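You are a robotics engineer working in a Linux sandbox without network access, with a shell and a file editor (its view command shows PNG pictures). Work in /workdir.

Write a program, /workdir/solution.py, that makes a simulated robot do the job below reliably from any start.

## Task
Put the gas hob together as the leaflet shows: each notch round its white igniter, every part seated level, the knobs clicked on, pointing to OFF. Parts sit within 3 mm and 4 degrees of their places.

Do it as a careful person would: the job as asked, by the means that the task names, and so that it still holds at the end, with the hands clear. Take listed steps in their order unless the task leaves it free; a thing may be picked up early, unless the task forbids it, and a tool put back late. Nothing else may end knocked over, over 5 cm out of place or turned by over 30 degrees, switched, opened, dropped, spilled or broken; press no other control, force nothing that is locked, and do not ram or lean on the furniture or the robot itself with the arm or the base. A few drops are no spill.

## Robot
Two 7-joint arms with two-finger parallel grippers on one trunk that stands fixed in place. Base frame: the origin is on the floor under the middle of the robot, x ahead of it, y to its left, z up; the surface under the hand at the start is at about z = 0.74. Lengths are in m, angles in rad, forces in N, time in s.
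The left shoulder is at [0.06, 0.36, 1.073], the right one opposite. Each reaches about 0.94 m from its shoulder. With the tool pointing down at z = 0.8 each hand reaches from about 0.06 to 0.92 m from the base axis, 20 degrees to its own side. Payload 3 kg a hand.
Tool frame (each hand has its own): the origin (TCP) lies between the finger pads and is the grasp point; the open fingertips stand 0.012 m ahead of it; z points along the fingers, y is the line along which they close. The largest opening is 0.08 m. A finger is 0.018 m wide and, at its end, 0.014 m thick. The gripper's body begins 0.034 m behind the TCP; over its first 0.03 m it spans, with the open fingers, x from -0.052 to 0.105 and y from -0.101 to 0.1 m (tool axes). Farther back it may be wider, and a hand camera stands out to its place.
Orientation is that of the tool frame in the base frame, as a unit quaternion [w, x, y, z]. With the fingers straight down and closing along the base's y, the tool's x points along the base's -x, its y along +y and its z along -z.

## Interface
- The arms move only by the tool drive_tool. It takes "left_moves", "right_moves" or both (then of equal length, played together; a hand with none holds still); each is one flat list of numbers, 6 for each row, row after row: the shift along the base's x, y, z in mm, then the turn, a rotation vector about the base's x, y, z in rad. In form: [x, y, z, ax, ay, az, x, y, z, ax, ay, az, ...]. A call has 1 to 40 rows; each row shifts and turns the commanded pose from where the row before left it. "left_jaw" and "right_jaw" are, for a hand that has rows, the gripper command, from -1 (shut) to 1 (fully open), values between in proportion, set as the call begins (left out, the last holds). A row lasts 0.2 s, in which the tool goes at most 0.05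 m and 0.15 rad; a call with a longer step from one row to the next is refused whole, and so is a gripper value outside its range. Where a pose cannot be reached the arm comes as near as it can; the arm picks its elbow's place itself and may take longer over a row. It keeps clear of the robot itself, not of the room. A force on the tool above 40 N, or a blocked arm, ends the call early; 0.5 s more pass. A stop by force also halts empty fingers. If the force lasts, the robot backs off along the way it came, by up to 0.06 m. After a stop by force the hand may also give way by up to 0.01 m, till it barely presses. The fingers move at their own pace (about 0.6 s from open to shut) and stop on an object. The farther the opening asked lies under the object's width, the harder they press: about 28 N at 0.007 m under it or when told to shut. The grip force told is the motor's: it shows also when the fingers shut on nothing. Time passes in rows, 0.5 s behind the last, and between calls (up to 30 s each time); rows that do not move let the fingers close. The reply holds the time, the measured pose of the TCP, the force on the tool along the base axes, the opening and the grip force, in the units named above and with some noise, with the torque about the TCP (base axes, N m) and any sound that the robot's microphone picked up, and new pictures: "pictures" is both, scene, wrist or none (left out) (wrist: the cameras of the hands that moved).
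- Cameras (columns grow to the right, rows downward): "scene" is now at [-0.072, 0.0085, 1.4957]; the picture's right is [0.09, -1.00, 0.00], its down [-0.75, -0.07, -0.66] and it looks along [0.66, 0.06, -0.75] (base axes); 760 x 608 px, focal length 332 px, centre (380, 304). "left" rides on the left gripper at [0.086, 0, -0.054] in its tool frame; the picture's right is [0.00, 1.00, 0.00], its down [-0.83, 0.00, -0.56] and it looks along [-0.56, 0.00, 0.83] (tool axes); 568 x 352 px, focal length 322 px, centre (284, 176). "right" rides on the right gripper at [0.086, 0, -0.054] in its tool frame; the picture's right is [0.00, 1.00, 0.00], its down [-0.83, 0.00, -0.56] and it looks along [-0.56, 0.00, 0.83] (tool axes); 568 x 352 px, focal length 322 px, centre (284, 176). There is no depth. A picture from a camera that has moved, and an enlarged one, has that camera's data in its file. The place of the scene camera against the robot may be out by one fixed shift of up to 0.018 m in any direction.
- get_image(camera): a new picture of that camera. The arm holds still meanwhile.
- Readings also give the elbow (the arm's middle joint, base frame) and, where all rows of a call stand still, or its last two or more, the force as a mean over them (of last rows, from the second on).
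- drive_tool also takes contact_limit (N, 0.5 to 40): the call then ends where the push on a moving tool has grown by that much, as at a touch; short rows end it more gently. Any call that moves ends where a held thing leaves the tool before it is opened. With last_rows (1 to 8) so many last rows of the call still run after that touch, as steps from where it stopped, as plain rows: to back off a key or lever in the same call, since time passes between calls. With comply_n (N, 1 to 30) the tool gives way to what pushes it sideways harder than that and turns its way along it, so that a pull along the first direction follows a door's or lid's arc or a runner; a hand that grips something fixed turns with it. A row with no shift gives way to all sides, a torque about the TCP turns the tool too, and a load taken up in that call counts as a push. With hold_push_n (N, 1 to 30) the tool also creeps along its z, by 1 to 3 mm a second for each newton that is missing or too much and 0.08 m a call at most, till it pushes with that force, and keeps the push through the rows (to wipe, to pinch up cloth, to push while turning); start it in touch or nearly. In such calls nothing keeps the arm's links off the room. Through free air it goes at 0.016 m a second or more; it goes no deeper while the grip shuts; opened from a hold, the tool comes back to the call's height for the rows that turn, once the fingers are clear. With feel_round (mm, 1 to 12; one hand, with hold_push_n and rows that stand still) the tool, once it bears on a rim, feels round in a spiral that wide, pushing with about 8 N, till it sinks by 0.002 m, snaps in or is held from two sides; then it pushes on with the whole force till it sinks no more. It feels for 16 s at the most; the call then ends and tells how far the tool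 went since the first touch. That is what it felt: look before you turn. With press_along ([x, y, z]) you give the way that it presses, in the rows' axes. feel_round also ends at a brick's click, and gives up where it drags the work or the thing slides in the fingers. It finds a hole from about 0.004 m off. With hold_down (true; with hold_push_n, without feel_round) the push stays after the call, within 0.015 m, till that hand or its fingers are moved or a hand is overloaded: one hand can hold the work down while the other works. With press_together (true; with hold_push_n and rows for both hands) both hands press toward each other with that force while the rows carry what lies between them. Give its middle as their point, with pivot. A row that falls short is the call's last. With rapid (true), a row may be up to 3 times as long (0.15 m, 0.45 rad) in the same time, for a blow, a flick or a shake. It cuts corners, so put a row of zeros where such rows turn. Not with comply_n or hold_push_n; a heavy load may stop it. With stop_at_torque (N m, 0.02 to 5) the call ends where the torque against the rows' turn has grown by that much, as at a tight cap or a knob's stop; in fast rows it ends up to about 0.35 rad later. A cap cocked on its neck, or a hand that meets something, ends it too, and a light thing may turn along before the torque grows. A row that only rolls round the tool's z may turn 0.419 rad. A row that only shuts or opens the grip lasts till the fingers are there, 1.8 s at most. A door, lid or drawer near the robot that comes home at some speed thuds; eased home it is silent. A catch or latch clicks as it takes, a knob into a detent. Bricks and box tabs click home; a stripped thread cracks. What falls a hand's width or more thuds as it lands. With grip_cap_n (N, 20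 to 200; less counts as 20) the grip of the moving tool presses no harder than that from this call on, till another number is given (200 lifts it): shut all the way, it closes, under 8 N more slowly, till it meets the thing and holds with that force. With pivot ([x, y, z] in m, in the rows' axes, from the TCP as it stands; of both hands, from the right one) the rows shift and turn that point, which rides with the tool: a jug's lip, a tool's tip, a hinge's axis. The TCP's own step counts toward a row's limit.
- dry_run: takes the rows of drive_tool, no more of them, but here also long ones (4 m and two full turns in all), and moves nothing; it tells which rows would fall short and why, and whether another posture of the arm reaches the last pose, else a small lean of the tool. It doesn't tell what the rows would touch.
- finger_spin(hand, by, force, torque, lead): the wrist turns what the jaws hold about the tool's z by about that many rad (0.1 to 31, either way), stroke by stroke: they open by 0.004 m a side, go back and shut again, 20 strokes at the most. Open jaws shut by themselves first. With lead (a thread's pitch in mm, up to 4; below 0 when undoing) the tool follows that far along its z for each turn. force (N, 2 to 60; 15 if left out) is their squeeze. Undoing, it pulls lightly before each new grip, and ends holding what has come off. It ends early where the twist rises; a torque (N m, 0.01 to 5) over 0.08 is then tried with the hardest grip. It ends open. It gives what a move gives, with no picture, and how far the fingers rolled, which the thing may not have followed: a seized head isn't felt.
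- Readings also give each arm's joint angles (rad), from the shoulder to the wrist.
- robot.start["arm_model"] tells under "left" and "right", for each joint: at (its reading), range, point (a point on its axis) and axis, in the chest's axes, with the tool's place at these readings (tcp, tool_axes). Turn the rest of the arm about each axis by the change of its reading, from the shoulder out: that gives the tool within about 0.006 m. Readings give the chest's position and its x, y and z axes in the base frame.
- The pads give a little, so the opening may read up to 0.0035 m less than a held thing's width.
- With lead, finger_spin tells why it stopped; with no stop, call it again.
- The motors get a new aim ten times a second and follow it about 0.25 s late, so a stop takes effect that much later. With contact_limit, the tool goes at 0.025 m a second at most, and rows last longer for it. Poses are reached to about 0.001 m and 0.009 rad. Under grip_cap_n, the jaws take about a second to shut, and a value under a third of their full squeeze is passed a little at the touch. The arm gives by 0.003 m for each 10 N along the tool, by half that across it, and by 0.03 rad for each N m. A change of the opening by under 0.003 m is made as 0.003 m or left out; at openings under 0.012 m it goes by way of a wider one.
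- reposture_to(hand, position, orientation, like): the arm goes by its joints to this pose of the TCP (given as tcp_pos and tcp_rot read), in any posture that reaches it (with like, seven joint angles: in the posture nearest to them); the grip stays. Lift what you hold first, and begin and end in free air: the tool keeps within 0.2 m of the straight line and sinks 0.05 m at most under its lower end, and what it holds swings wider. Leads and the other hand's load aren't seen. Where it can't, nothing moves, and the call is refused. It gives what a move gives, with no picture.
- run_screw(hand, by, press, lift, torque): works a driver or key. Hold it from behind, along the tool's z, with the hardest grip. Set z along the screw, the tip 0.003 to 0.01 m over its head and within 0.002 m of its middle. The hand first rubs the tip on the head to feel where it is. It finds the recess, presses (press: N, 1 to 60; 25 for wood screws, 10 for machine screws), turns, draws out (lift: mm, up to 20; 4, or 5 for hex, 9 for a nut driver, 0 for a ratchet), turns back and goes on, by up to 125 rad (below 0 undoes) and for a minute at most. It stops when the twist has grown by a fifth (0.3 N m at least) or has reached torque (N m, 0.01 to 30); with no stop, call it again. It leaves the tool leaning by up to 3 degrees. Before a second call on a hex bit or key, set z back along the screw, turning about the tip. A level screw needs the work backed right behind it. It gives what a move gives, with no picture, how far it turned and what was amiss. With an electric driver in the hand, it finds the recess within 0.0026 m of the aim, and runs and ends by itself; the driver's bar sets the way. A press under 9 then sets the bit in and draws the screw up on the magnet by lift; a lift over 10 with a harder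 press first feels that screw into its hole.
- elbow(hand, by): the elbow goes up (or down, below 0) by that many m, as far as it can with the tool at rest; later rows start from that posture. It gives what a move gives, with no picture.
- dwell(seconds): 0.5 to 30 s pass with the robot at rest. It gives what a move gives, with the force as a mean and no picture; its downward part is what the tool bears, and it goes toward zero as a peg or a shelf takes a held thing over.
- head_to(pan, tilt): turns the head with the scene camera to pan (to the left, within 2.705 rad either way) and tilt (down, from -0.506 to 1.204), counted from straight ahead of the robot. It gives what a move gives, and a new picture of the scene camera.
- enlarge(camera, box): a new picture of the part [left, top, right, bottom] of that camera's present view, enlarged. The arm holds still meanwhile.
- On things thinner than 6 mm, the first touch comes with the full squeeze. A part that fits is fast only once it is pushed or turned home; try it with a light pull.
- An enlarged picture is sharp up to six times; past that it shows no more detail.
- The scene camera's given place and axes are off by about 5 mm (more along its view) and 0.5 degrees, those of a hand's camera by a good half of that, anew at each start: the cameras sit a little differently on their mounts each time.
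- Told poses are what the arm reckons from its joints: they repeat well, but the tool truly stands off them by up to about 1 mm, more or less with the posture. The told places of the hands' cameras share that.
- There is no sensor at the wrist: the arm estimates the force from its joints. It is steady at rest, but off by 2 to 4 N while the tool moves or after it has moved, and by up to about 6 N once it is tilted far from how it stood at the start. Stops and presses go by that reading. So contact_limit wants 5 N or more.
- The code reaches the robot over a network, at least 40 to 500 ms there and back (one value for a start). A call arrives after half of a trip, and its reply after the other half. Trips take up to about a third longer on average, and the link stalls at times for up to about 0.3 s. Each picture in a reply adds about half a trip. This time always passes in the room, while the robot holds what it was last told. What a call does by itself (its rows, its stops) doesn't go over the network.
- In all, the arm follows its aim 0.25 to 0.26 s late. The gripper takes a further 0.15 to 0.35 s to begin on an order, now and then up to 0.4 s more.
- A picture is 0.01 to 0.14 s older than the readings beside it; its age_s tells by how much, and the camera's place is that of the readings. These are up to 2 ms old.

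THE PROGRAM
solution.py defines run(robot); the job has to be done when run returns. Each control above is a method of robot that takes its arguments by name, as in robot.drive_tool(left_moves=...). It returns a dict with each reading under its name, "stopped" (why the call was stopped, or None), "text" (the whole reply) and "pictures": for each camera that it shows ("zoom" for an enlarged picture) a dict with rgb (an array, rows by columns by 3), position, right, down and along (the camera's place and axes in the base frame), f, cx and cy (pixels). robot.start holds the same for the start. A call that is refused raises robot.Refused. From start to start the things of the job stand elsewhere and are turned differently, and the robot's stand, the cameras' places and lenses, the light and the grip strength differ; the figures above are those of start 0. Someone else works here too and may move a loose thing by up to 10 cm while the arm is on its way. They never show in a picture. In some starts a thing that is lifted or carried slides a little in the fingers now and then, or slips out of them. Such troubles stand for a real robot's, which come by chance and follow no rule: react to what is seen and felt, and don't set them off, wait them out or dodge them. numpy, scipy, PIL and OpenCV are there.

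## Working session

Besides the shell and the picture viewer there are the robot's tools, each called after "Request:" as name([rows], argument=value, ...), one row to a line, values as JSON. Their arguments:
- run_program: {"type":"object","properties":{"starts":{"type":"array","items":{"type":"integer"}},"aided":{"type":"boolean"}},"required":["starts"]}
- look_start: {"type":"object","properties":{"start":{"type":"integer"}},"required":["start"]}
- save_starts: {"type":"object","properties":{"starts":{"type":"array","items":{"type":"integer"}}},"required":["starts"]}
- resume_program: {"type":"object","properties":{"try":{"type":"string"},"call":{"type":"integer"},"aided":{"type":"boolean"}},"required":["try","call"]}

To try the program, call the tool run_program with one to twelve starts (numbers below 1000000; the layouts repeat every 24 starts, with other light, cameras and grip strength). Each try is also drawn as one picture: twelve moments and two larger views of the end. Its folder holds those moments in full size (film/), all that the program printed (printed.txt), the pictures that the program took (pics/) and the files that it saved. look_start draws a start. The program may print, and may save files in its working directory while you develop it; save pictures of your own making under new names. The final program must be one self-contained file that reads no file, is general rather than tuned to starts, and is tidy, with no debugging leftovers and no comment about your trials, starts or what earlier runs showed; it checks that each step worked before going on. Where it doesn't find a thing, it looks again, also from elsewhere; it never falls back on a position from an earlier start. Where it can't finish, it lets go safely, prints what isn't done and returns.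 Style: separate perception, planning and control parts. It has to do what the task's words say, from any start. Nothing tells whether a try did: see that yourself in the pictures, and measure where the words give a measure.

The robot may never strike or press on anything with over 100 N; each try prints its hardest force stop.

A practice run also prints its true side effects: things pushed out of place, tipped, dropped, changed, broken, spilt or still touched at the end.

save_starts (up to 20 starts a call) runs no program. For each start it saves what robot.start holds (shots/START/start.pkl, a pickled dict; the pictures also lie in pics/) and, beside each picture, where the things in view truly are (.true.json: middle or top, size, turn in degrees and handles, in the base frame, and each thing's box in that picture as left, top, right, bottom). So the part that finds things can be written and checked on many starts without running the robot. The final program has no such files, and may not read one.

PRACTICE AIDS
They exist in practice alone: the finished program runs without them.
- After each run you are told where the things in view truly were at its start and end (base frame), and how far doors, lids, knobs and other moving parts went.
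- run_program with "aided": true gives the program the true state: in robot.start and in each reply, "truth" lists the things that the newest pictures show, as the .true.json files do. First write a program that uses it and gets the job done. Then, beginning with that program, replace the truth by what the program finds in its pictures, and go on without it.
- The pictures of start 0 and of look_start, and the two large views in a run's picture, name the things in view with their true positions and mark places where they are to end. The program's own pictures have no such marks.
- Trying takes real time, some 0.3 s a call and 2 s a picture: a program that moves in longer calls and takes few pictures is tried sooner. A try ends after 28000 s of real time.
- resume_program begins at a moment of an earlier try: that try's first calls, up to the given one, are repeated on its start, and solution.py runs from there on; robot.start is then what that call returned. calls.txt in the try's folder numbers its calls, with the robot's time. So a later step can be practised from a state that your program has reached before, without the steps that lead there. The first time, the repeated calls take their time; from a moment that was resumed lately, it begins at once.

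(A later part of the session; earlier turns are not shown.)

```bash
cd /workdir; cat src/2_perception.py
```

```text
# ---------------------------------------------------------------------------
# Perception
# ---------------------------------------------------------------------------

SPREAD = np.r_[np.zeros((1, 6)), 2 * qmc.Halton(6, scramble=False).random(4000)[1:] - 1]


class View:
    """A picture and its camera; mount is the camera's true pose in its told frame."""

    def __init__(self, picture, mount, screens=()):
        u, _, vt = np.linalg.svd(np.c_[picture["right"], picture["down"], picture["along"]])
        self.told = shift(*picture["position"])
        self.told[:3, :3] = u @ vt
        self.pose = self.told @ mount
        self.f = picture["f"]
        self.centre = np.array([picture["cx"], picture["cy"]]) - 0.5
        self.rgb = picture["rgb"]
        self.size = np.array(self.rgb.shape[1::-1])
        self.screens = list(screens)
        self.log = np.log(cv2.GaussianBlur(self.rgb.astype(np.float32), (0, 0), 0.8) + 20)
        self.slope = [cv2.Sobel(self.log, -1, 1 - k, k, scale=1 / 8) for k in (0, 1)]
        self.grain = float(np.median(np.linalg.norm(self.slope[0][::3, ::3], axis=-1)))

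    @property
    def eye(self):
        return self.pose[:3, 3]

    def project(self, points):
        """The pixels and depths of points."""
        local = (points - self.eye) @ self.pose[:3, :3]
        depth = np.maximum(local[..., 2], 1e-3)
        return self.centre + self.f * local[..., :2] / depth[..., None], depth

    def frames(self, pixels, border=2):
        return ((pixels >= border) & (pixels < self.size - 1 - border)).all(-1)

    def sees(self, points, screens=()):
        """Which points are in the picture and behind none of the (shape, pose) screens."""
        seen = self.frames(self.project(points)[0])
        for shape, pose in [*screens, *self.screens]:
            back = inverse(pose)
            seen[seen] = ~shape.hides(apply(back, points[seen]), apply(back, self.eye))
        return seen


def sample(image, pixels):
    pixels = pixels.astype(np.float32)
    return cv2.remap(image, pixels[..., 0], pixels[..., 1], cv2.INTER_LINEAR,
                     borderMode=cv2.BORDER_REPLICATE)


class EdgeProbe:
    """The picture's edges near those of a shape, searched square to each of the latter."""

    def __init__(self, view, shape, pose, screens, span):
        points = apply(pose, shape.points)
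        self.seen = view.sees(points, screens) & shape.shown(apply(inverse(pose), view.eye))
        points = points[self.seen]
        pixels, depth = view.project(points)
        ahead = points + 0.1 * MM * shape.tangents[self.seen] @ pose[:3, :3].T
        along = view.project(ahead)[0] - pixels
        along /= np.linalg.norm(along, axis=1, keepdims=True) + 1e-12
        across = along[:, ::-1] * [1, -1]
        self.pixel = depth / view.f
        slant = ((pixels - view.centre) * across).sum(1) / view.f
        normal = np.c_[across, -slant] @ view.pose[:3, :3].T
        self.jacobian = np.c_[normal, np.cross(points - pose[:3, 3], normal)]
        self.offsets = np.zeros((len(points), 0))
        self.weights = np.zeros((len(points), 0))
        if len(points):
            self.find_edges(view, pixels, along, across, span)

    def find_edges(self, view, pixels, along, across, span):
        reach = int(np.clip(span / np.median(self.pixel), 3, 150)) + 1
        line = pixels[:, None] + np.arange(-reach, reach + 1)[:, None] * across[:, None]
        gx, gy = [sum(sample(slope, line + k * along[:, None]) for k in (-1.5, 0, 1.5)) / 3
                  for slope in view.slope]
        square, askew = [np.linalg.norm(gx * way[:, None, :1] + gy * way[:, None, 1:], axis=-1)
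                         for way in (across, along)]
        left, middle, right = square[:, :-2], square[:, 1:-1], square[:, 2:]
        strength = np.maximum(middle - 1.5 * askew[:, 1:-1] - 1.5 * view.grain, 0)
        strength *= (middle > left) & (middle >= right) & view.frames(line[:, 1:-1])
        fraction = 0.5 * (right - left) / np.maximum(2 * middle - left - right, 1e-9)
        best = np.argsort(-strength, axis=1)[:, :8]
        place = best + 1 - reach + np.take_along_axis(fraction.clip(-0.5, 0.5), best, 1)
        strength = np.take_along_axis(strength, best, 1)
        self.offsets = place * self.pixel[:, None]
        self.weights = strength / (strength + 0.01 + 2 * view.grain)

    def affinity(self, step, width):
        """How well each found edge matches its model edge, once that has moved by step."""
        miss = self.offsets - (self.jacobian @ step)[:, None]
        width = np.maximum(width, 0.8 * self.pixel)[:, None]
        return self.weights * np.exp(-0.5 * (miss / width) ** 2), miss, width

    def scores(self, steps, width):
        """The summed match for each of many steps."""
        if not self.offsets.size:
            return np.zeros(len(steps))
        moves = self.jacobian @ steps.T
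        pitch = width / 2
        count = int(abs(moves).max() / pitch) + 2
        miss = self.offsets[:, :, None] - np.arange(-count, count + 1) * pitch
        width = np.maximum(width, 0.8 * self.pixel)[:, None, None]
        table = (self.weights[:, :, None] * np.exp(-0.5 * (miss / width) ** 2)).max(1)
        return np.take_along_axis(table, np.rint(moves / pitch).astype(int) + count, 1).sum(0)


@dataclass
class Fit:
    pose: np.ndarray
    quality: float
    share: float
    turn_seen: bool = True


def descend(probes, step, drift, freedom, widths):
    """Improves a step so that the probes match better; drift is what has been moved before."""
    for width in np.repeat(widths, 5):
        normal, pull = np.diag(freedom ** -2.0), -(drift + step) / freedom ** 2
        for probe in probes:
            match, miss, blur = probe.affinity(step, width)
            match *= 0.2 / (match.sum(1, keepdims=True) + 0.3) / blur ** 2
            normal += probe.jacobian.T @ (probe.jacobian * match.sum(1)[:, None])
            pull += probe.jacobian.T @ (match * miss).sum(1)
        step = step + np.linalg.solve(normal, pull)
    return step


def fit(shape, pose, views, freedom, screens=()):
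    """Moves the pose until the shape's edges lie on those in the views.

    freedom gives, for each of the six ways to move (base axes), by how much the given pose
    is apt to be off; twice that is searched. The quality tells how well the visible edges
    matched, the share how many are visible.
    """
    freedom = np.maximum(freedom, 1e-7)
    travel = 2 * freedom * [1, 1, 1, *[shape.radius] * 3]
    width = 0.3 * MM
    while np.prod(1 + 1.3 * travel / width) > len(SPREAD):
        width *= 1.1
    probes = [EdgeProbe(view, shape, pose, screens, np.linalg.norm(travel)) for view in views]
    steps = 2 * freedom * SPREAD
    score = sum(probe.scores(steps, width) for probe in probes)
    fits = []
    for _ in range(5):
        step = steps[score.argmax()]
        score[abs((steps - step) * travel / (2 * freedom)).max(1) < 2 * width] = -1
        step = descend(probes, step, np.zeros(6), freedom, (width, width / 2))
        fits.append(polish(shape, nudged(pose, step), pose, views, freedom, screens, width))
    return max(fits, key=lambda one: one.quality * np.sqrt(one.share) * (
        1 - 0.01 * np.sum((difference(one.pose, pose) / freedom) ** 2)))


def polish(shape, pose, first, views, freedom, screens, width):
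    probes = [EdgeProbe(view, shape, pose, screens, 2 * width) for view in views]
    step = descend(probes, np.zeros(6), difference(pose, first), freedom,
                   np.geomspace(width / 2, 0.12 * MM, 3))
    match = np.concatenate([probe.affinity(step, 0.3 * MM)[0].max(1, initial=0)
                            for probe in probes])
    share = np.any([probe.seen for probe in probes], axis=0)[~shape.rounded].mean()
    return Fit(nudged(pose, step), float(match.mean()) if len(match) else 0.0, float(share))


class EdgeMap:
    """The edges of some views, laid out on level planes over a rectangle (low to high)."""

    def __init__(self, views, low, high, pitch):
        self.views, self.pitch = views, pitch
        ticks = [np.arange(low[k], high[k], pitch) for k in (0, 1)]
        self.cells = np.stack(np.meshgrid(*ticks, 0.0, indexing="ij"), -1)[:, :, 0]
        self.images = []
        for view in views:
            pixel = np.linalg.norm(self.cells.mean((0, 1)) + TABLE_GUESS * UP - view.eye) / view.f
            self.images.append(cv2.GaussianBlur(view.log, (0, 0), 0.3 * pitch / pixel))
        self.layers = {}

    def layer(self, z):
        """Edge strength times the cosine and the sine of twice the edge's direction."""
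        key = round(z / self.pitch * 2)
        if key not in self.layers:
            field, count = np.zeros((*self.cells.shape[:2], 2), np.float32), 0
            for view, image in zip(self.views, self.images):
                pixels = view.project(self.cells + z * UP)[0]
                gx, gy = np.gradient(sample(image, pixels), axis=(0, 1))
                xx, yy, xy = (gx * gx).sum(-1), (gy * gy).sum(-1), (gx * gy).sum(-1)
                inside = view.frames(pixels, 4)[..., None]
                field += inside * np.stack([yy - xx, -2 * xy], -1) / (xx + yy + 0.005)[..., None]
                count = count + inside
            field /= np.maximum(count, 1)
            self.layers[key] = cv2.split(cv2.GaussianBlur(field, (0, 0), 0.6))
        return self.layers[key]

    @staticmethod
    def outline(shape):
        """The points and tangents of the level edges that show from above."""
        used = (abs(shape.tangents[:, 2]) < 0.5) & shape.shown(5 * UP)
        return shape.points[used], shape.tangents[used]

    def match(self, shape, poses):
        """How well the edges match the shape at each of the poses."""
        points, tangents = (part[::len(part) // 150 + 1] for part in self.outline(shape))
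        ways = tangents @ poses[:, :3, :3].swapaxes(1, 2)
        angle = 2 * np.arctan2(ways[..., 1], ways[..., 0])
        i, j, k = np.rint((apply(poses, points) - self.cells[0, 0]) / self.pitch).astype(int).T
        stack = np.array([self.layer(level * self.pitch) for level in range(k.min(), k.max() + 1)])
        field = stack[k - k.min(), :, i.clip(0, stack.shape[2] - 1), j.clip(0, stack.shape[3] - 1)]
        return (field[..., 0] * np.cos(angle.T) + field[..., 1] * np.sin(angle.T)).mean(0)

    def response(self, shape, z, yaw):
        """For each cell, how well the edges match the shape if it stood there."""
        points, tangents = (apply(turn(z=yaw), part) for part in self.outline(shape))
        angle = 2 * np.arctan2(tangents[:, 1], tangents[:, 0])
        cells = np.rint(points / self.pitch).astype(int)
        half, total = abs(cells[:, :2]).max(), 0
        for level in np.unique(cells[:, 2]):
            here = cells[:, 2] == level
            for field, weights in zip(self.layer(z + level * self.pitch),
                                      (np.cos(angle), np.sin(angle))):
                kernel = np.zeros((2 * half + 1, 2 * half + 1), np.float32)
                np.add.at(kernel, tuple(cells[here, :2].T + half), weights[here])
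                total += cv2.filter2D(field, -1, kernel, borderType=cv2.BORDER_CONSTANT)
        return total / len(points)

    def candidates(self, shape, z, yaws, count):
        """The likeliest poses of a shape that stands level at height z."""
        responses = np.array([self.response(shape, z, yaw) for yaw in yaws])
        best = responses.max(0)
        peaks = np.argwhere((best == ndimage.maximum_filter(best, 15)) & (best > 0.08))
        peaks = sorted(map(tuple, peaks), key=lambda cell: -best[cell])[:count]
        return [shift(*self.cells[i, j, :2], z) @ turn(z=yaws[responses[:, i, j].argmax()])
                for i, j in peaks]


def freedom_of(across, height, tilt, yaw):
    """The freedom of a fit, from mm and degrees."""
    return np.array([across * MM, across * MM, height * MM, tilt * DEG, tilt * DEG, yaw * DEG])


LEVEL, ASKEW = freedom_of(2, 0.4, 0.3, 1.5), freedom_of(3, 3.5, 4, 3)


def has_tone(kind, pose, views):
    """Whether the top face of a part there has the colour of its kind, or is out of sight."""
    angle = np.arange(16) * (kind.period if kind.square else FULL / 16)
    radius, height = np.array(kind.face) * MM
    points = apply(pose, np.c_[radius * np.cos(angle), radius * np.sin(angle), 0 * angle + height])
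    colours = np.concatenate([sample(view.log, view.project(points)[0][None])[0, view.sees(points)]
                              for view in views])
    if len(colours) < 2 or kind.tone == "mirror":
        return True
    red, _, blue = np.median(colours, axis=0)
    return red - blue > 0.6 if kind.tone == "brass" else red - blue < 0.45


def read_turn(kind, pose, views, screens):
    """The pose turned so that the part's mark lies on the one in the views, or None."""
    yaws = np.arange(-kind.period / 2, kind.period / 2, 1.5 * DEG)
    marks, left = kind.mark.repeated(yaws), kind.mark.points[:, 1] > 0
    score = np.zeros(len(yaws))
    for view in views:
        probe = EdgeProbe(view, marks, pose, [(kind.shape, pose), *screens], 1.5 * MM)
        match = np.zeros(len(marks.points))
        match[probe.seen] = probe.affinity(np.zeros(6), 0.6 * MM)[0].max(1, initial=0)
        match = match.reshape(len(yaws), -1)
        score = np.maximum(score, np.sqrt(match[:, left].mean(1) * match[:, ~left].mean(1)))
    score -= np.median(score)
    best = score.argmax()
    rival = score[abs(wrapped(yaws - yaws[best], kind.period)) > 25 * DEG].max()
    return pose @ turn(z=yaws[best]) if score[best] > max(0.15, 1.3 * rival) else None


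def measure(kind, pose, views, screens, level=None, askew=None):
    """Fits a part to the views, with its turn where that shows.

    It is taken to be level, unless the freedom askew gives a clearly better fit.
    """
    found = None
    for start, freedom in ((levelled(pose), level), (pose, askew)):
        if freedom is not None:
            one = fit(kind.shape, start, views, freedom * [1, 1, 1, 1, 1, kind.square], screens)
            if found is None or one.quality > 1.1 * found.quality + 0.02:
                found = one
    if found.share < 0.12 or not has_tone(kind, found.pose, views):
        found.quality = 0.0
    if kind.mark is not None and found.quality > 0.2:
        turned = read_turn(kind, found.pose, views, screens)
        found.turn_seen = turned is not None
        if found.turn_seen:
            found.pose = polish(kind.shape.marked(kind.mark), turned, turned, views,
                                freedom_of(0.3, 0.1, 0.1, 3), screens, 1.5 * MM).pose
    return found


def find_hob(views):
    """The hob's pose as the views have it, which may be some cm off, or None."""
    edges, shape = EdgeMap(views, *WORKTOP, 6 * MM), HOB.marked(plate_rim_shape())
    found = [fit(shape, pose, views, freedom_of(10, 12, 0.5, 1))
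             for pose in edges.candidates(shape, TABLE_GUESS + PLATE[2] * MM,
                                          np.arange(-45, 46, 2.5) * DEG, 2)]
    best = max(found, key=lambda one: one.quality, default=None)
    if best is None or best.quality < 0.3:
        return None
    return fit(shape, best.pose, views, freedom_of(3, 3, 0.4, 0.4)).pose


def find_leaflet(views, hob):
    """The leaflet's pose; if it doesn't show, it is taken to stand right behind the hob."""
    behind, screens = hob @ shift(PLATE[0] * MM, 0, -PLATE[2] * MM), [(HOB, hob)]
    best = max((fit(LEAFLET, behind @ shift(0.1) @ turn(z=yaw * DEG), views,
                    freedom_of(65, 1, 0.2, 3), screens) for yaw in range(-24, 25, 12)),
               key=lambda one: one.quality)
    best = fit(LEAFLET, best.pose, views, freedom_of(6, 2, 0.3, 1), screens)
    return levelled(best.pose) if best.quality > 0.5 else behind @ shift(0.02)


def find_parts(world, kinds, views, low, high):
    """Adds to the world the missing parts of these kinds that stand in the rectangle."""
    fine, coarse = EdgeMap(views, low, high, 2 * MM), EdgeMap(views, low, high, 5 * MM)
    for kind in sorted(kinds, key=lambda kind: -kind.shape.radius):
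        edges, yaws = (coarse, np.arange(-45, 45, 3) * DEG) if kind.square else (fine, [0.0])
        freedom = freedom_of(edges.pitch / MM, 0.7, 0.2, 1.5)
        for level in (world.table, world.hob[2, 3]):
            if not world.missing(kind):
                break
            found = [measure(kind, pose, views, world.solids(near=pose), freedom)
                     for pose in edges.candidates(kind.shape, level, yaws, 12)
                     if world.has_room(kind, pose)]
            for one in sorted(found, key=lambda one: -one.quality):
                if (one.quality > 0.45 and one.share > 0.2 and world.missing(kind)
                        and world.has_room(kind, one.pose)):
                    world.parts.append(Part(kind, one.pose))


def find_fallen(world, lost, views, radius):
    """Looks round where a part was lost for it, lying any way on whatever is there."""
    kind, centre = lost.kind, lost.pose[:2, 3]
    pitch, yaws = (6 * MM, np.arange(0, 90, 6) * DEG) if kind.square else (3 * MM, [0.0])
    spots = lattice(*[np.arange(-radius, radius, pitch)] * 2)
    spots = centre + spots[np.hypot(*spots.T) < radius]
    relief = Relief(world)
    poses = np.concatenate([relief.resting(kind.shape, spots, yaw) for yaw in yaws])
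    margin = radius + kind.shape.radius
    match = EdgeMap(views, centre - margin, centre + margin, pitch).match(kind.shape, poses)
    guesses = spread_out(poses, -match, 3 * pitch, 8) + [
        world.hob @ place.pose for place in PLACES
        if place.kind is kind and distance(world.hob @ place.pose, lost.pose) < radius]
    loose = freedom_of(pitch / MM, 3.5, 0.2 / kind.shape.radius, 3)
    found = [measure(kind, pose, views, world.solids(near=pose), askew=loose) for pose in guesses]
    found = [one for one in found if not any(
        np.linalg.norm(difference(part.pose, one.pose)[:3]) < 6 * MM
        and abs(part.kind.shape.radius - kind.shape.radius) < 8 * MM for part in world.parts)]
    best = max(found, key=lambda one: one.quality, default=None)
    if best is None:
        return None
    best = measure(kind, best.pose, views, world.solids(near=best.pose),
                   freedom_of(2, 2, 0.3, 1), freedom_of(2, 2, 3, 1))
    return best.pose if best.quality > 0.38 else None


def hob_offset(world, views, screens):
    """What moves the hob from where it is thought to be to where these views have it."""
    found = fit(HOB, world.hob, views, freedom_of(1.3, 0.6, 0.1, 0.1), screens)
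    return found.pose @ inverse(world.hob) if found.quality > 0.25 else np.eye(4)


class Seating:
    """How a part sits in a place. Offset and lean count in shares of what the job allows."""

    def __init__(self, world, part, place, views):
        kind, site = part.kind, world.hob @ place.pose
        goal = hob_offset(world, views, world.solids(near=site)[1:]) @ site
        found = measure(kind, goal, views, world.solids(part, near=site), LEVEL, ASKEW)
        self.pose, self.miss = found.pose, difference(goal, found.pose)
        self.seen, self.gone = found.quality > 0.3, found.quality < 0.15 and found.share > 0.3
        self.offset = np.hypot(*self.miss[:2]) / (3 * MM)
        self.lean = max(abs(self.miss[2]) / (3 * MM),
                        tilt_of(self.pose) / min(4 * DEG, 2 * MM / kind.shape.radius))
        self.twist = bool(kind.period) * abs(self.miss[5]) / ((1.6 if kind.square else 4) * DEG)

    def within(self, share):
        return self.seen and max(self.offset, self.lean, self.twist) < share


def solve_mount(views, hob, spot, plate_height):
    """A hand camera's mount and the hob's pose, from views of one spot of the plate.

    The views are from different turns of the wrist; the plate's height was felt.
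    """
    fits = [fit(HOB, hob, [view], freedom_of(5, 5, 0.3, 0.3)) for view in views]
    fits = [fit(HOB, one.pose, [view], freedom_of(1.5, 1.5, 0.3, 0.3))
            for one, view in zip(fits, views)]
    seen = [(view.told, inverse(view.pose) @ one.pose @ spot)
            for one, view in zip(fits, views) if one.quality > 0.25]

    def poses(x):
        return nudged(np.eye(4), x[:6]), nudged(hob @ spot, x[6:])

    def errors(x):
        mount, site = poses(x)
        misses = [difference(told @ mount @ local, site) / freedom_of(0.15, 0.15, 0.1, 0.1)
                  for told, local in seen]
        return np.r_[np.concatenate(misses), x[:6] / freedom_of(4, 4, 0.3, 0.3),
                     site[2, :2] / (0.15 * DEG), (site[2, 3] - plate_height) / (0.2 * MM)]

    if len(seen) < 2:
        return None
    mount, site = poses(least_squares(errors, np.zeros(12), x_scale=0.01).x)
    return mount, levelled(site) @ inverse(spot)


@dataclass(eq=False)
class Part:
    kind: Kind
    pose: np.ndarray
    place: Place = None
    strayed: bool = False


class World:
    """What is known of the hob, the leaflet and the parts."""

    def __init__(self, hob, leaflet):
        self.hob, self.leaflet, self.parts, self.lost = hob, leaflet, [], []

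    @property
    def table(self):
        return self.hob[2, 3] - PLATE[2] * MM

    def missing(self, kind):
        return (sum(place.kind is kind for place in PLACES)
                - sum(part.kind is kind for part in self.parts))

    def part_at(self, place):
        return next((part for part in self.parts if part.place is place), None)

    def loose(self, kind):
        return [part for part in self.parts if part.kind is kind and part.place is None]

    def on_top(self, part):
        """Whether no placed part sits on it."""
        return not any(other.place and other.place.base is part.place is not None
                       for other in self.parts)

    def lose(self, part):
        """Notes that a part isn't where it was thought to be."""
        if part in self.parts:
            self.parts.remove(part)
            self.lost.append(part)

    def loosen(self, part, seating):
        """Notes that a part doesn't sit in its place."""
        part.place, part.strayed = None, True
        if seating.seen:
            part.pose = seating.pose
        else:
            self.lose(part)

    def solids(self, *without, near=None):
        """The (shape, pose) of everything, or of what is near enough to hide a thing."""
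        parts = [(part.kind.shape, part.pose) for part in self.parts if part not in without
                 and (near is None or distance(part.pose, near) < 0.25)]
        return [(HOB, self.hob), *parts] + [(LEAFLET, self.leaflet)] * (near is None)

    def has_room(self, kind, pose):
        """Whether a loose part could stand there, on the plate or on the table."""
        local = abs(apply(inverse(self.hob), pose[:3, 3]))
        on_plate = (local[:2] < np.array(PLATE[:2]) * MM).all()
        return on_plate == (local[2] < PLATE[2] / 2 * MM) and all(
            distance(part.pose, pose) > 0.6 * (kind.shape.radius + part.kind.shape.radius)
            for part in self.parts)


@lru_cache
def top_image(shape):
    half = int(shape.radius / MM) + 120 * (shape is LEAFLET) + 8
    ticks = np.arange(-half, half + 1) * MM
    top = shape.span(np.stack(np.meshgrid(ticks, ticks), -1))[1]
    return np.maximum(top, -1).astype(np.float32)


@lru_cache
def footprint(shape):
    """Points under a part, on the plane of its foot."""
    ticks = np.arange(-150, 151, 6) * MM
    points = lattice(ticks, ticks, [0.0])
    outline = cv2.convexHull((shape.points[:, :2] / MM).astype(np.float32))
    inside = [cv2.pointPolygonTest(outline, tuple(point[:2] / MM), True) > -2 for point in points]
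    return points[inside]


@lru_cache
def underside(shape):
    """Points on the faces that a part can come to rest on."""
    ticks = np.arange(-150, 151, 4) * MM
    points = lattice(ticks, ticks)
    points = np.c_[points, shape.span(points)[0]]
    levels = [points[points[:, 2].round(3) == z] for z in np.unique(points[:, 2].round(3))[:-1]]
    return np.concatenate([level[::len(level) // 90 + 1] for level in levels])


class Relief:
    """The height of the things on the table, in cells of a millimetre."""

    LOW, SIZE = np.array([0.0, -1.1]), (1500, 2400)

    def __init__(self, world, *without):
        height = np.full(self.SIZE[::-1], world.table, np.float32)
        for shape, pose in world.solids(*without):
            image = top_image(shape)
            half = len(image) // 2
            warp = cv2.getRotationMatrix2D((half, half), -np.degrees(yaw_of(pose)), 1)
            top = cv2.warpAffine(image, warp, image.shape, flags=cv2.INTER_NEAREST, borderValue=-1)
            x, y = np.rint((pose[:2, 3] - self.LOW) / MM).astype(int) - half
            window = height[y:y + len(top), x:x + len(top)]
            foot = pose[2, 3] + shape.radius * np.sin(tilt_of(pose))
            np.maximum(window, top[:len(window), :window.shape[1]] + foot, out=window)
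        self.maps = {margin: cv2.dilate(height, cv2.getStructuringElement(
            cv2.MORPH_ELLIPSE, (2 * margin + 1,) * 2)) for margin in (0, 4, 10)}

    def heights(self, points, margin):
        """The height of the highest thing within margin mm of each point."""
        cells = np.rint((points[..., :2] - self.LOW) / MM).astype(int)
        cells = cells.clip(0, np.array(self.SIZE) - 1)
        return self.maps[margin][cells[..., 1], cells[..., 0]]

    def clearance(self, poses, points, margin):
        """For each pose, how high its points pass over all that is within margin mm of them."""
        placed = apply(poses, points)
        return (placed[..., 2] - self.heights(placed, margin)).min(-1)

    def resting(self, shape, spots, yaw):
        """For each spot, the pose in which a shape lies lowest with its middle over that spot."""
        tilts = lattice(*[np.sinh(np.linspace(-2, 2, 13)) * 11 * DEG] * 2)
        turns = np.array([turn(*tilt) @ turn(z=yaw) for tilt in tilts])
        poses = np.array([shift(*spot) for spot in spots])
        depth = np.array([self.clearance(poses @ one, underside(shape), 0) for one in turns])
        poses = poses @ turns[depth.argmax(0)]
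        poses[:, 2, 3] = -depth.max(0)
        return poses
```

```bash
cd /workdir; cat src/3_planning.py src/4_control.py
```

```text
# ---------------------------------------------------------------------------
# Planning
# ---------------------------------------------------------------------------

DOWN = turn(y=np.pi)
FINGERTIP = 12 * MM
HAND_CAMERA, HAND_CAMERA_AXIS = np.array([0.086, 0.0, -0.054]), np.array([-0.56, 0.0, 0.83])
LOOKING_DISTANCE = 0.07


def finger_points(openings):
    """Points on the fingers at each of the openings (mm), in the tool frame."""
    one = np.r_[lattice(np.linspace(-9, 9, 7), np.linspace(0, 13.3, 7), [12]),
                lattice([-9, 9], [0, 7, 13.5], [6, 0, -6, -14]),
                lattice([-10, -5, 0, 5, 10], [17], [-10]),
                lattice([-11, -5, 0, 5, 11], [21, 26], [-20])]
    return np.concatenate([(one + [0, opening / 2, 0]) * [1, side, 1]
                           for opening in openings for side in (-1, 1)]) * MM


BODY_POINTS = np.r_[lattice([-21, -7, 7, 21], np.linspace(-102, 102, 15), [-34]),
                    lattice([-31, 31], np.linspace(-102, 102, 15), [-50]),
                    lattice([60, 74, 87, 100, 112], [-15, 0, 15], [-46]),
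                    lattice([-52], [-20, 0, 20], [-60]),
                    lattice([-55, 0, 55], [-55, 0, 55], [-110, -170, -230])] * MM
HAND_POINTS = np.r_[BODY_POINTS, finger_points((0, 40, 80))]


def crowding(relief, poses, grip):
    """The cost of having the hand at each pose; infinite where it would hit something."""
    fingers = finger_points((grip.width, grip.free))
    tight, loose, wide = (relief.clearance(poses, fingers, margin) for margin in relief.maps)
    body = relief.clearance(poses, BODY_POINTS, 10)
    cost = (30.0 * (tight < -0.7 * MM) + 2.0 * (loose < -0.7 * MM) + 0.5 * (wide < -0.7 * MM)
            + 2 * np.clip(1 - body / (20 * MM), 0, 1))
    return np.where((tight > -4 * MM) & (body > 4 * MM), cost, np.inf)


class Reach:
    """Where an arm can hold its tool with the elbow up."""

    UPPER, LOWER, LINK, TOOL = 0.3266, 0.3928, 0.088, 0.207

    def __init__(self, model, chest):
        points = np.array(model["point"])
        self.shoulder = chest + points[0]
        link, tool = points[6] - points[5], np.eye(4)
        tool[:3, :3] = np.transpose(model["tool_axes"])
        roll = yaw_of(tool @ DOWN) - np.arctan2(link[1], link[0])
        limits = roll + model["axis"][6][2] * (np.array(model["range"][6]) - model["at"][6])
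        self.mid_roll, self.roll_range = limits.mean(), np.ptp(limits) / 2

    def stretch(self, poses):
        """How far the poses are from the shoulder, seen from above."""
        return distance(poses, shift(*self.shoulder))

    def strain(self, poses):
        """The cost of each pose to the arm; infinite where it is out of reach."""
        ahead, along = -poses[..., :3, 0], poses[..., :3, 2]
        flange = poses[..., :3, 3] - self.TOOL * along - self.shoulder
        out = unit(flange * [1, 1, 0])
        link = unit(out - dot(out, along) * along)
        wrist = flange - self.LINK * link
        span = np.sqrt(dot(wrist, wrist))
        corner = (self.LOWER ** 2 + span ** 2 - self.UPPER ** 2) / (2 * self.LOWER * span)
        pitch = np.arccos(corner.clip(-1, 1)) - np.arcsin(wrist[..., 2:] / span) + 12.1 * DEG
        forearm = out * np.cos(pitch) - UP * np.sin(pitch)
        bend, aside = dot(forearm, link), np.cross(along, link)
        link = unit(np.maximum(bend, 0.4) * link + dot(forearm, aside) * aside)
        span = np.linalg.norm(flange - self.LINK * link, axis=-1)
        roll = np.arctan2(-dot(np.cross(link, ahead), along), dot(link, ahead))[..., 0]
        spare = self.roll_range - abs(wrapped(roll - self.mid_roll))
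        bend = bend[..., 0]
        possible = (span > 0.225) & (span < 0.7165) & (spare > 10 * DEG) & (bend > -0.35)
        cost = ((np.maximum(span - 0.67, 0) / 0.025) ** 2 + np.maximum(1 - spare / (60 * DEG), 0)
                + 5 * np.maximum(-bend, 0))
        return np.where(possible, cost, np.inf)

    def heading(self, pose):
        """The tool's turn about the vertical, counted within the range of the wrist."""
        middle = np.arctan2(*(pose[:3, 3] - self.shoulder)[1::-1]) + self.mid_roll
        return middle + wrapped(np.arctan2(-pose[0, 1], pose[1, 1]) - middle)

    def sweep(self, start, goal, count):
        """Poses along a straight line; the tool turns the way round that the wrist allows."""
        first, last = self.heading(start), self.heading(goal)
        base = turn(z=-first) @ start
        lean = difference(turn(z=-last) @ goal, base)[3:]
        poses = np.array([turn(z=first + share * (last - first)) @ turn(*share * lean) @ base
                          for share in np.linspace(0, 1, count)])
        poses[:, :3, 3] = np.linspace(start[:3, 3], goal[:3, 3], count)
        return poses


def route(reach, relief, start, goal, points, margin):
    """Corners of a way up, across and down on which the points clear everything by margin."""
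    way = reach.sweep(raised(start, goal[2, 3] - start[2, 3]), goal, 60)
    over = raised(goal, max(0.0, margin - relief.clearance(way, points, 10).min()))
    return [raised(start, max(0.0, over[2, 3] - start[2, 3])), over, goal]


@lru_cache
def grip_poses(grip):
    """All the ways to hold a part with a grip, as tool poses in the part's frame."""
    leans = [lean for lean in np.array([0, 8, 15, 22, 30, 38, 45]) * DEG if lean <= grip.lean]
    return np.array([
        turn(z=yaw) @ shift(0, offset * MM, grip.tips * MM + FINGERTIP * np.cos(lean)
                            + 9 * MM * abs(np.sin(lean))) @ turn(y=lean) @ DOWN
        for yaw in np.arange(0, FULL - DEG, grip.step)
        for offset in {grip.offset, -grip.offset}
        for lean in {*leans, *np.negative(leans)}])


def variants(kind, pose):
    """The pose at each of the turns in which the part serves as well."""
    return np.array([pose @ turn(z=yaw)
                     for yaw in np.arange(0, FULL - DEG, kind.period or 15 * DEG)])


def hover_over(grasp):
    """The pose from which the hand's camera looks at what lies at the grasp."""
    return grasp @ shift(z=-LOOKING_DISTANCE)


@dataclass
class Move:
    """One carry: the tool takes the part at tool (in the part's frame) and sets it at goal."""
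    cost: float
    side: str
    part: Part
    grip: Grip
    tool: np.ndarray
    goal: np.ndarray
    place: Place = None

    @property
    def grasp(self):
        return self.part.pose @ self.tool


class Planner:
    """Chooses arms, grips and viewpoints; it shuns the grasps that have failed."""

    RELAY_COST = 5.0

    def __init__(self, world, reaches):
        self.world, self.reaches, self.failed = world, reaches, []

    def pose_costs(self, side, relief, poses, grip):
        cost = self.reaches[side].strain(poses)
        possible = np.isfinite(cost)
        cost[possible] += crowding(relief, poses[possible], grip)
        for pose in self.failed:
            alike = abs(poses - pose)[..., :3, :3].max((-1, -2)) < 0.45
            cost += 3.0 * (alike & (distance(poses, pose) < 0.02))
        return cost

    def carry(self, part, goal, relief):
        """The cheapest way for one arm to bring the part to the goal, or None."""
        return cheapest(self.carry_by(side, grip, part, goal, relief)
                        for side in self.reaches for grip in part.kind.grips)

    def carry_by(self, side, grip, part, goal, relief):
        kind, reach, tools = part.kind, self.reaches[side], grip_poses(grip)
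        starts, goals = part.pose @ tools, variants(kind, goal)
        taking = (np.arccos(np.clip(-tools[:, 2, 2], -1, 1)) / (20 * DEG)) ** 2
        taking += 0.3 * kind.grips.index(grip) + self.pose_costs(side, relief, starts, grip)
        if kind.period == FULL:
            taking += (1 + tools[:, 0, 0]) * (0.1 if kind is KNOB else 1.5)
        usable = np.argsort(taking)[:min(np.isfinite(taking).sum(), 120)]
        ends = goals[:, None] @ tools[usable]
        total = taking[usable] + self.pose_costs(side, relief, ends, grip)
        total += 0.1 * (2 - starts[usable, 1, 1] - ends[..., 1, 1])
        for flat in np.argsort(total, axis=None)[:min(np.isfinite(total).sum(), 60)]:
            i, j = np.unravel_index(flat, total.shape)
            start, end = starts[usable[j]], ends[i, j]
            top = max(start[2, 3], end[2, 3]) + 0.035
            way = reach.sweep(raised(start, top - start[2, 3]), raised(end, top - end[2, 3]), 16)
            if np.isfinite(reach.strain(np.r_[way, [hover_over(start)]])).all():
                return Move(total[i, j], side, part, grip, tools[usable[j]], goals[i])
        return None

    def free_spots(self, kind, relief, yaw):
        """Poses on the plate or on the table, among the work, where a part can stand clear."""
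        hob = self.world.hob
        spots = np.array([hob @ shift(x, y) @ turn(z=yaw - yaw_of(hob)) for x, y
                          in lattice(np.arange(-0.2, 0.3, 0.01), np.arange(-0.6, 0.6, 0.01))])
        edge = (abs((inverse(hob) @ spots)[:, :2, 3]) - np.array(PLATE[:2]) * MM).max(1)
        spots[edge > 0, 2, 3] = self.world.table
        inset = spots[:, 0, 3] - hob[0, 3] + PLATE[0] * MM + 0.03
        spots = spots[(abs(edge) > 0.72 * kind.shape.radius) & (inset > kind.shape.radius)]
        return spots[relief.clearance(spots, footprint(kind.shape), 4) > -0.5 * MM]

    def relay(self, part, goal, relief):
        """The first of two carries that bring the part to the goal, or None."""
        spots = self.free_spots(part.kind, relief, yaw_of(goal))
        arms = [min(self.reaches.values(), key=lambda reach: reach.stretch(pose))
                for pose in (part.pose, goal)]
        rating = (distance(spots, part.pose) + distance(spots, goal)
                  + 5 * np.maximum(np.max([arm.stretch(spots) for arm in arms], axis=0) - 0.7, 0)
                  + 0.2 * (relief.clearance(spots, footprint(part.kind.shape), 10) < -MM))
        moves = []
        for spot in spread_out(spots, rating, 0.06, 8):
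            first = self.carry(part, spot, relief)
            second = first and self.carry(Part(part.kind, first.goal), goal, relief)
            if second:
                first.cost += second.cost + self.RELAY_COST
                moves.append(first)
        return cheapest(moves)

    def bring(self, part, place, *ignored):
        """The next move on a part's way to its place, or None."""
        relief, goal = Relief(self.world, part, *ignored), self.world.hob @ place.pose
        direct = self.carry(part, goal, relief)
        if direct:
            direct.place = place
            if direct.cost < self.RELAY_COST:
                return direct
        return cheapest([direct, self.relay(part, goal, relief)])

    def put_aside(self, part, keep_clear):
        """A move that takes a part to a free spot well away from a pose, or None."""
        relief = Relief(self.world, part)
        spots = self.free_spots(part.kind, relief, yaw_of(part.pose))
        spots = spots[distance(spots, keep_clear) > part.kind.shape.radius + 0.12]
        return cheapest(self.carry(part, spot, relief)
                        for spot in spread_out(spots, distance(spots, part.pose), 0.06, 8))

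    def next_move(self, place):
        """The next move towards filling a place; it may first clear the way. None if none."""
        site, parts = self.world.hob @ place.pose, self.world.parts
        covers = [part for later in PLACES[PLACES.index(place):] for part in parts
                  if part.place is later and distance(part.pose, site) < 0.02]
        if covers:
            return self.put_aside(covers[-1], site)
        wanted = self.world.loose(place.kind)
        move = (cheapest(self.bring(part, place) for part in wanted if part.strayed)
                or cheapest(self.bring(part, place) for part in wanted))
        if move:
            return move
        for part in wanted:
            for other in sorted(parts, key=lambda other: distance(other.pose, part.pose))[1:7]:
                if self.world.on_top(other) and self.bring(part, place, other):
                    move = move or self.put_aside(other, part.pose)
        return move

    def resting_spots(self, side, part, grip, tool):
        """Free spots for a held part, the nearest first."""
        relief = Relief(self.world, part)
        spots = self.free_spots(part.kind, relief, yaw_of(part.pose))
        cost = (self.pose_costs(side, relief, spots @ tool, grip) + 10 * distance(spots, part.pose)
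                + 2 * (relief.clearance(spots, footprint(part.kind.shape), 10) < -MM))
        return spread_out(spots, cost, 0.1, 5)

    def viewpoints(self, target, range_, count):
        """Sides and tool poses from which a hand's camera sees the target, well apart."""
        yaws = np.arange(-180, 180, 15) * DEG
        back = shift(*-HAND_CAMERA - range_ * HAND_CAMERA_AXIS)
        poses = np.array([shift(*target[:3, 3]) @ turn(z=yaw) @ DOWN @ back for yaw in yaws])
        side = min(self.reaches, key=lambda side: self.reaches[side].stretch(target))
        cost = self.reaches[side].strain(poses) + 0.3 * abs(yaws)
        cost[Relief(self.world).clearance(poses, HAND_POINTS, 10) < 15 * MM] = np.inf
        chosen = []
        while len(chosen) < count and np.isfinite(cost).any():
            chosen.append((side, poses[cost.argmin()]))
            cost[abs(wrapped(yaws - yaws[cost.argmin()])) < 70 * DEG] = np.inf
        return chosen


def cheapest(moves):
    return min(filter(None, moves), key=lambda move: move.cost, default=None)


# ---------------------------------------------------------------------------
# Control
# ---------------------------------------------------------------------------

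class Setback(Exception):
    """A step didn't go as planned; the job looks again and has another go."""


class Link:
    """The robot's controls; keeps the latest readings and the sounds heard."""

    def __init__(self, robot):
        self.robot, self.readings, self.sounds = robot, dict(robot.start), ""

    def call(self, control, **arguments):
        try:
            reply = getattr(self.robot, control)(**arguments)
        except self.robot.Refused as refusal:
            raise Setback(f"{control} was refused: {refusal}") from None
        self.readings.update(reply)
        self.sounds += str(reply.get("heard") or "")
        return reply

    def enlarged(self, camera, left, top, width, size):
        """An enlarged picture of a box of that width, moved into the picture if need be."""
        width = int(np.clip(width, size[0] / 6, size[0]))
        height = round(width * size[1] / size[0])
        left, top = int(np.clip(left, 0, size[0] - width)), int(np.clip(top, 0, size[1] - height))
        reply = self.call("enlarge", camera=camera, box=[left, top, left + width, top + height])
        return reply["pictures"]["zoom"]


class Head:
    def __init__(self, link):
        self.link, self.mount = link, np.eye(4)

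    def turn_by(self, pan, tilt):
        """Turns the head that far from how it stood at the start."""
        first = self.link.robot.start["head pan, tilt"]
        self.link.call("head_to", pan=first[0] + pan, tilt=first[1] + tilt)

    def correct(self, views, seen, true):
        """Sets the camera and its views right, given where they show a thing and where it is."""
        self.mount = inverse(views[0].told) @ true @ inverse(seen) @ views[0].pose
        for view in views:
            view.pose = view.told @ self.mount

    def overview(self):
        return View(self.link.call("get_image", camera="scene")["pictures"]["scene"], self.mount)

    def survey(self, low, high, z):
        """Enlarged views that cover a rectangle at height z."""
        view = self.overview()
        corners = view.project(lattice(*zip(low, high), [z]))[0].clip(0, view.size)
        first, extent = corners.min(0), np.ptp(corners, axis=0)
        tile = view.size * 0.75 * view.f / view.size[0]
        starts = [first[k] + (np.linspace(0, extent[k] - tile[k], count) if count > 1
                              else np.array([extent[k] - tile[k]]) / 2)
                  for k, count in enumerate(np.ceil(extent / tile).astype(int))]
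        return [View(self.link.enlarged("scene", left, top, tile[0], view.size), self.mount)
                for left, top in lattice(*starts)]


class Arm:
    ROW_TURN, MOST_ROWS, WIDEST, GIVE = 0.13, 40, 80, 0.4 * MM

    def __init__(self, link, side):
        self.link, self.side, self.mount = link, side, np.eye(4)
        start = link.robot.start
        self.reach = Reach(start["arm_model"][side], np.array(start["chest position"]))

    def reading(self, name):
        return np.array(self.link.readings[f"{self.side}_{name}"])

    @property
    def pose(self):
        pose = shift(*self.reading("tcp_pos"))
        pose[:3, :3] = Rotation.from_quat(np.roll(self.reading("tcp_rot"), -1)).as_matrix()
        return pose

    @property
    def opening(self):
        """In mm."""
        return float(self.reading("opening")) / MM

    def drive(self, rows, opening=None, **options):
        """Plays rows of six numbers (m and rad), till they end or a call is stopped."""
        if opening is not None:
            options[f"{self.side}_jaw"] = float(np.clip(2 * opening / self.WIDEST - 1, -1, 1))
        rows = np.reshape(rows, (-1, 6)) / [MM, MM, MM, 1, 1, 1]
        for first in range(0, len(rows), self.MOST_ROWS):
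            options[f"{self.side}_moves"] = rows[first:first + self.MOST_ROWS].ravel().tolist()
            reply = self.link.call("drive_tool", **options)
            if reply["stopped"]:
                break
        return reply

    def rows(self, start, goal, stride):
        step = difference(goal, start)
        swing = abs(self.reach.heading(goal) - self.reach.heading(start))
        count = max(np.linalg.norm(step[:3]) / stride,
                    (swing + np.linalg.norm(step[3:5])) / self.ROW_TURN,
                    np.linalg.norm(step[3:]) / self.ROW_TURN)
        poses = self.reach.sweep(start, goal, int(count) + 2)
        return [difference(after, before) for before, after in zip(poses, poses[1:])]

    def go(self, *corners, stride=40 * MM, opening=None):
        """Moves through free air, with a short rest at each corner."""
        rows, start = [], self.pose
        for corner in corners:
            if abs(difference(corner, start)).max() > 1e-4 or corner is corners[-1]:
                rows += [*self.rows(start, corner, stride), np.zeros(6)]
                start = corner
        stopped = self.drive(rows, opening)["stopped"]
        miss = difference(corners[-1], self.pose)
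        if stopped or np.linalg.norm(miss[:3]) > 6 * MM or np.linalg.norm(miss[3:]) > 3 * DEG:
            raise Setback(f"the {self.side} hand didn't arrive: {stopped or 'out of reach'}")

    def rise_to(self, height, stride):
        """Goes straight up to that height, as far as the arm can."""
        start = self.pose
        if start[2, 3] < height:
            self.drive(self.rows(start, raised(start, height - start[2, 3]), stride))

    def ease(self, step):
        """Lifts what stands in its seat just clear of it, and shifts it by a small step."""
        self.drive([[0, 0, 0.5 * MM, 0, 0, 0], [*step, 0, 0, 0, 0], np.zeros(6)])

    def settle(self, goal):
        """Corrects what a move has left over."""
        for _ in range(3):
            miss = difference(goal, self.pose)
            if np.linalg.norm(miss[:2]) < 0.3 * MM and np.linalg.norm(miss[3:]) < 0.2 * DEG:
                break
            self.go(goal, stride=10 * MM)

    def approach(self, goal, slow=6 * MM, limit=7):
        """Moves to the goal, slowly at the end, unless a touch ends the move; tells if one did."""
        start = self.pose
        back = difference(start, goal)
        near = nudged(goal, back * min(1, slow / np.linalg.norm(back[:3])))
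        rows = self.rows(start, near, 5 * MM) + self.rows(near, goal, 1.2 * MM)
        return bool(self.drive(rows, contact_limit=limit)["stopped"])

    def press(self, force):
        """Pushes down with that force on what the tool touches, and eases off again."""
        start = self.pose
        depth = 8 * MM + force * self.GIVE
        if not self.approach(raised(start, -depth), slow=depth, limit=force):
            left = depth - (start[2, 3] - self.pose[2, 3])
            self.drive(np.tile([0, 0, left / 4, 0, 0, 0], 4))

    def set_fingers(self, opening):
        self.drive(np.zeros(18), opening)

    @property
    def twist(self):
        """The roll of the upper arm; it is small as long as the elbow is up."""
        return abs(self.reading("joint angles")[2])

    def raise_elbow(self):
        if self.twist > 25 * DEG:
            self.link.call("elbow", hand=self.side, by=0.2)

    def untwist(self, goal):
        """Goes by the joints to an upright pose high over the table, with the elbow up."""
        start = self.link.robot.start
        like = np.array(start[f"{self.side}_joint angles"])
        sense = start["arm_model"][self.side]["axis"][0][2]
        like[[0, 6]] = sense * np.arctan2(*(goal[:3, 3] - self.reach.shoulder)[1::-1])
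        like[[2, 4]] = 0
        orientation = np.roll(Rotation.from_matrix(goal[:3, :3]).as_quat(), 1)
        self.link.call("reposture_to", hand=self.side, position=goal[:3, 3].tolist(),
                       orientation=orientation.tolist(), like=like.tolist())

    def look(self):
        picture = self.link.call("get_image", camera=self.side)["pictures"][self.side]
        return View(picture, self.mount, [(hand_shape(self.opening * MM), self.pose)])
```

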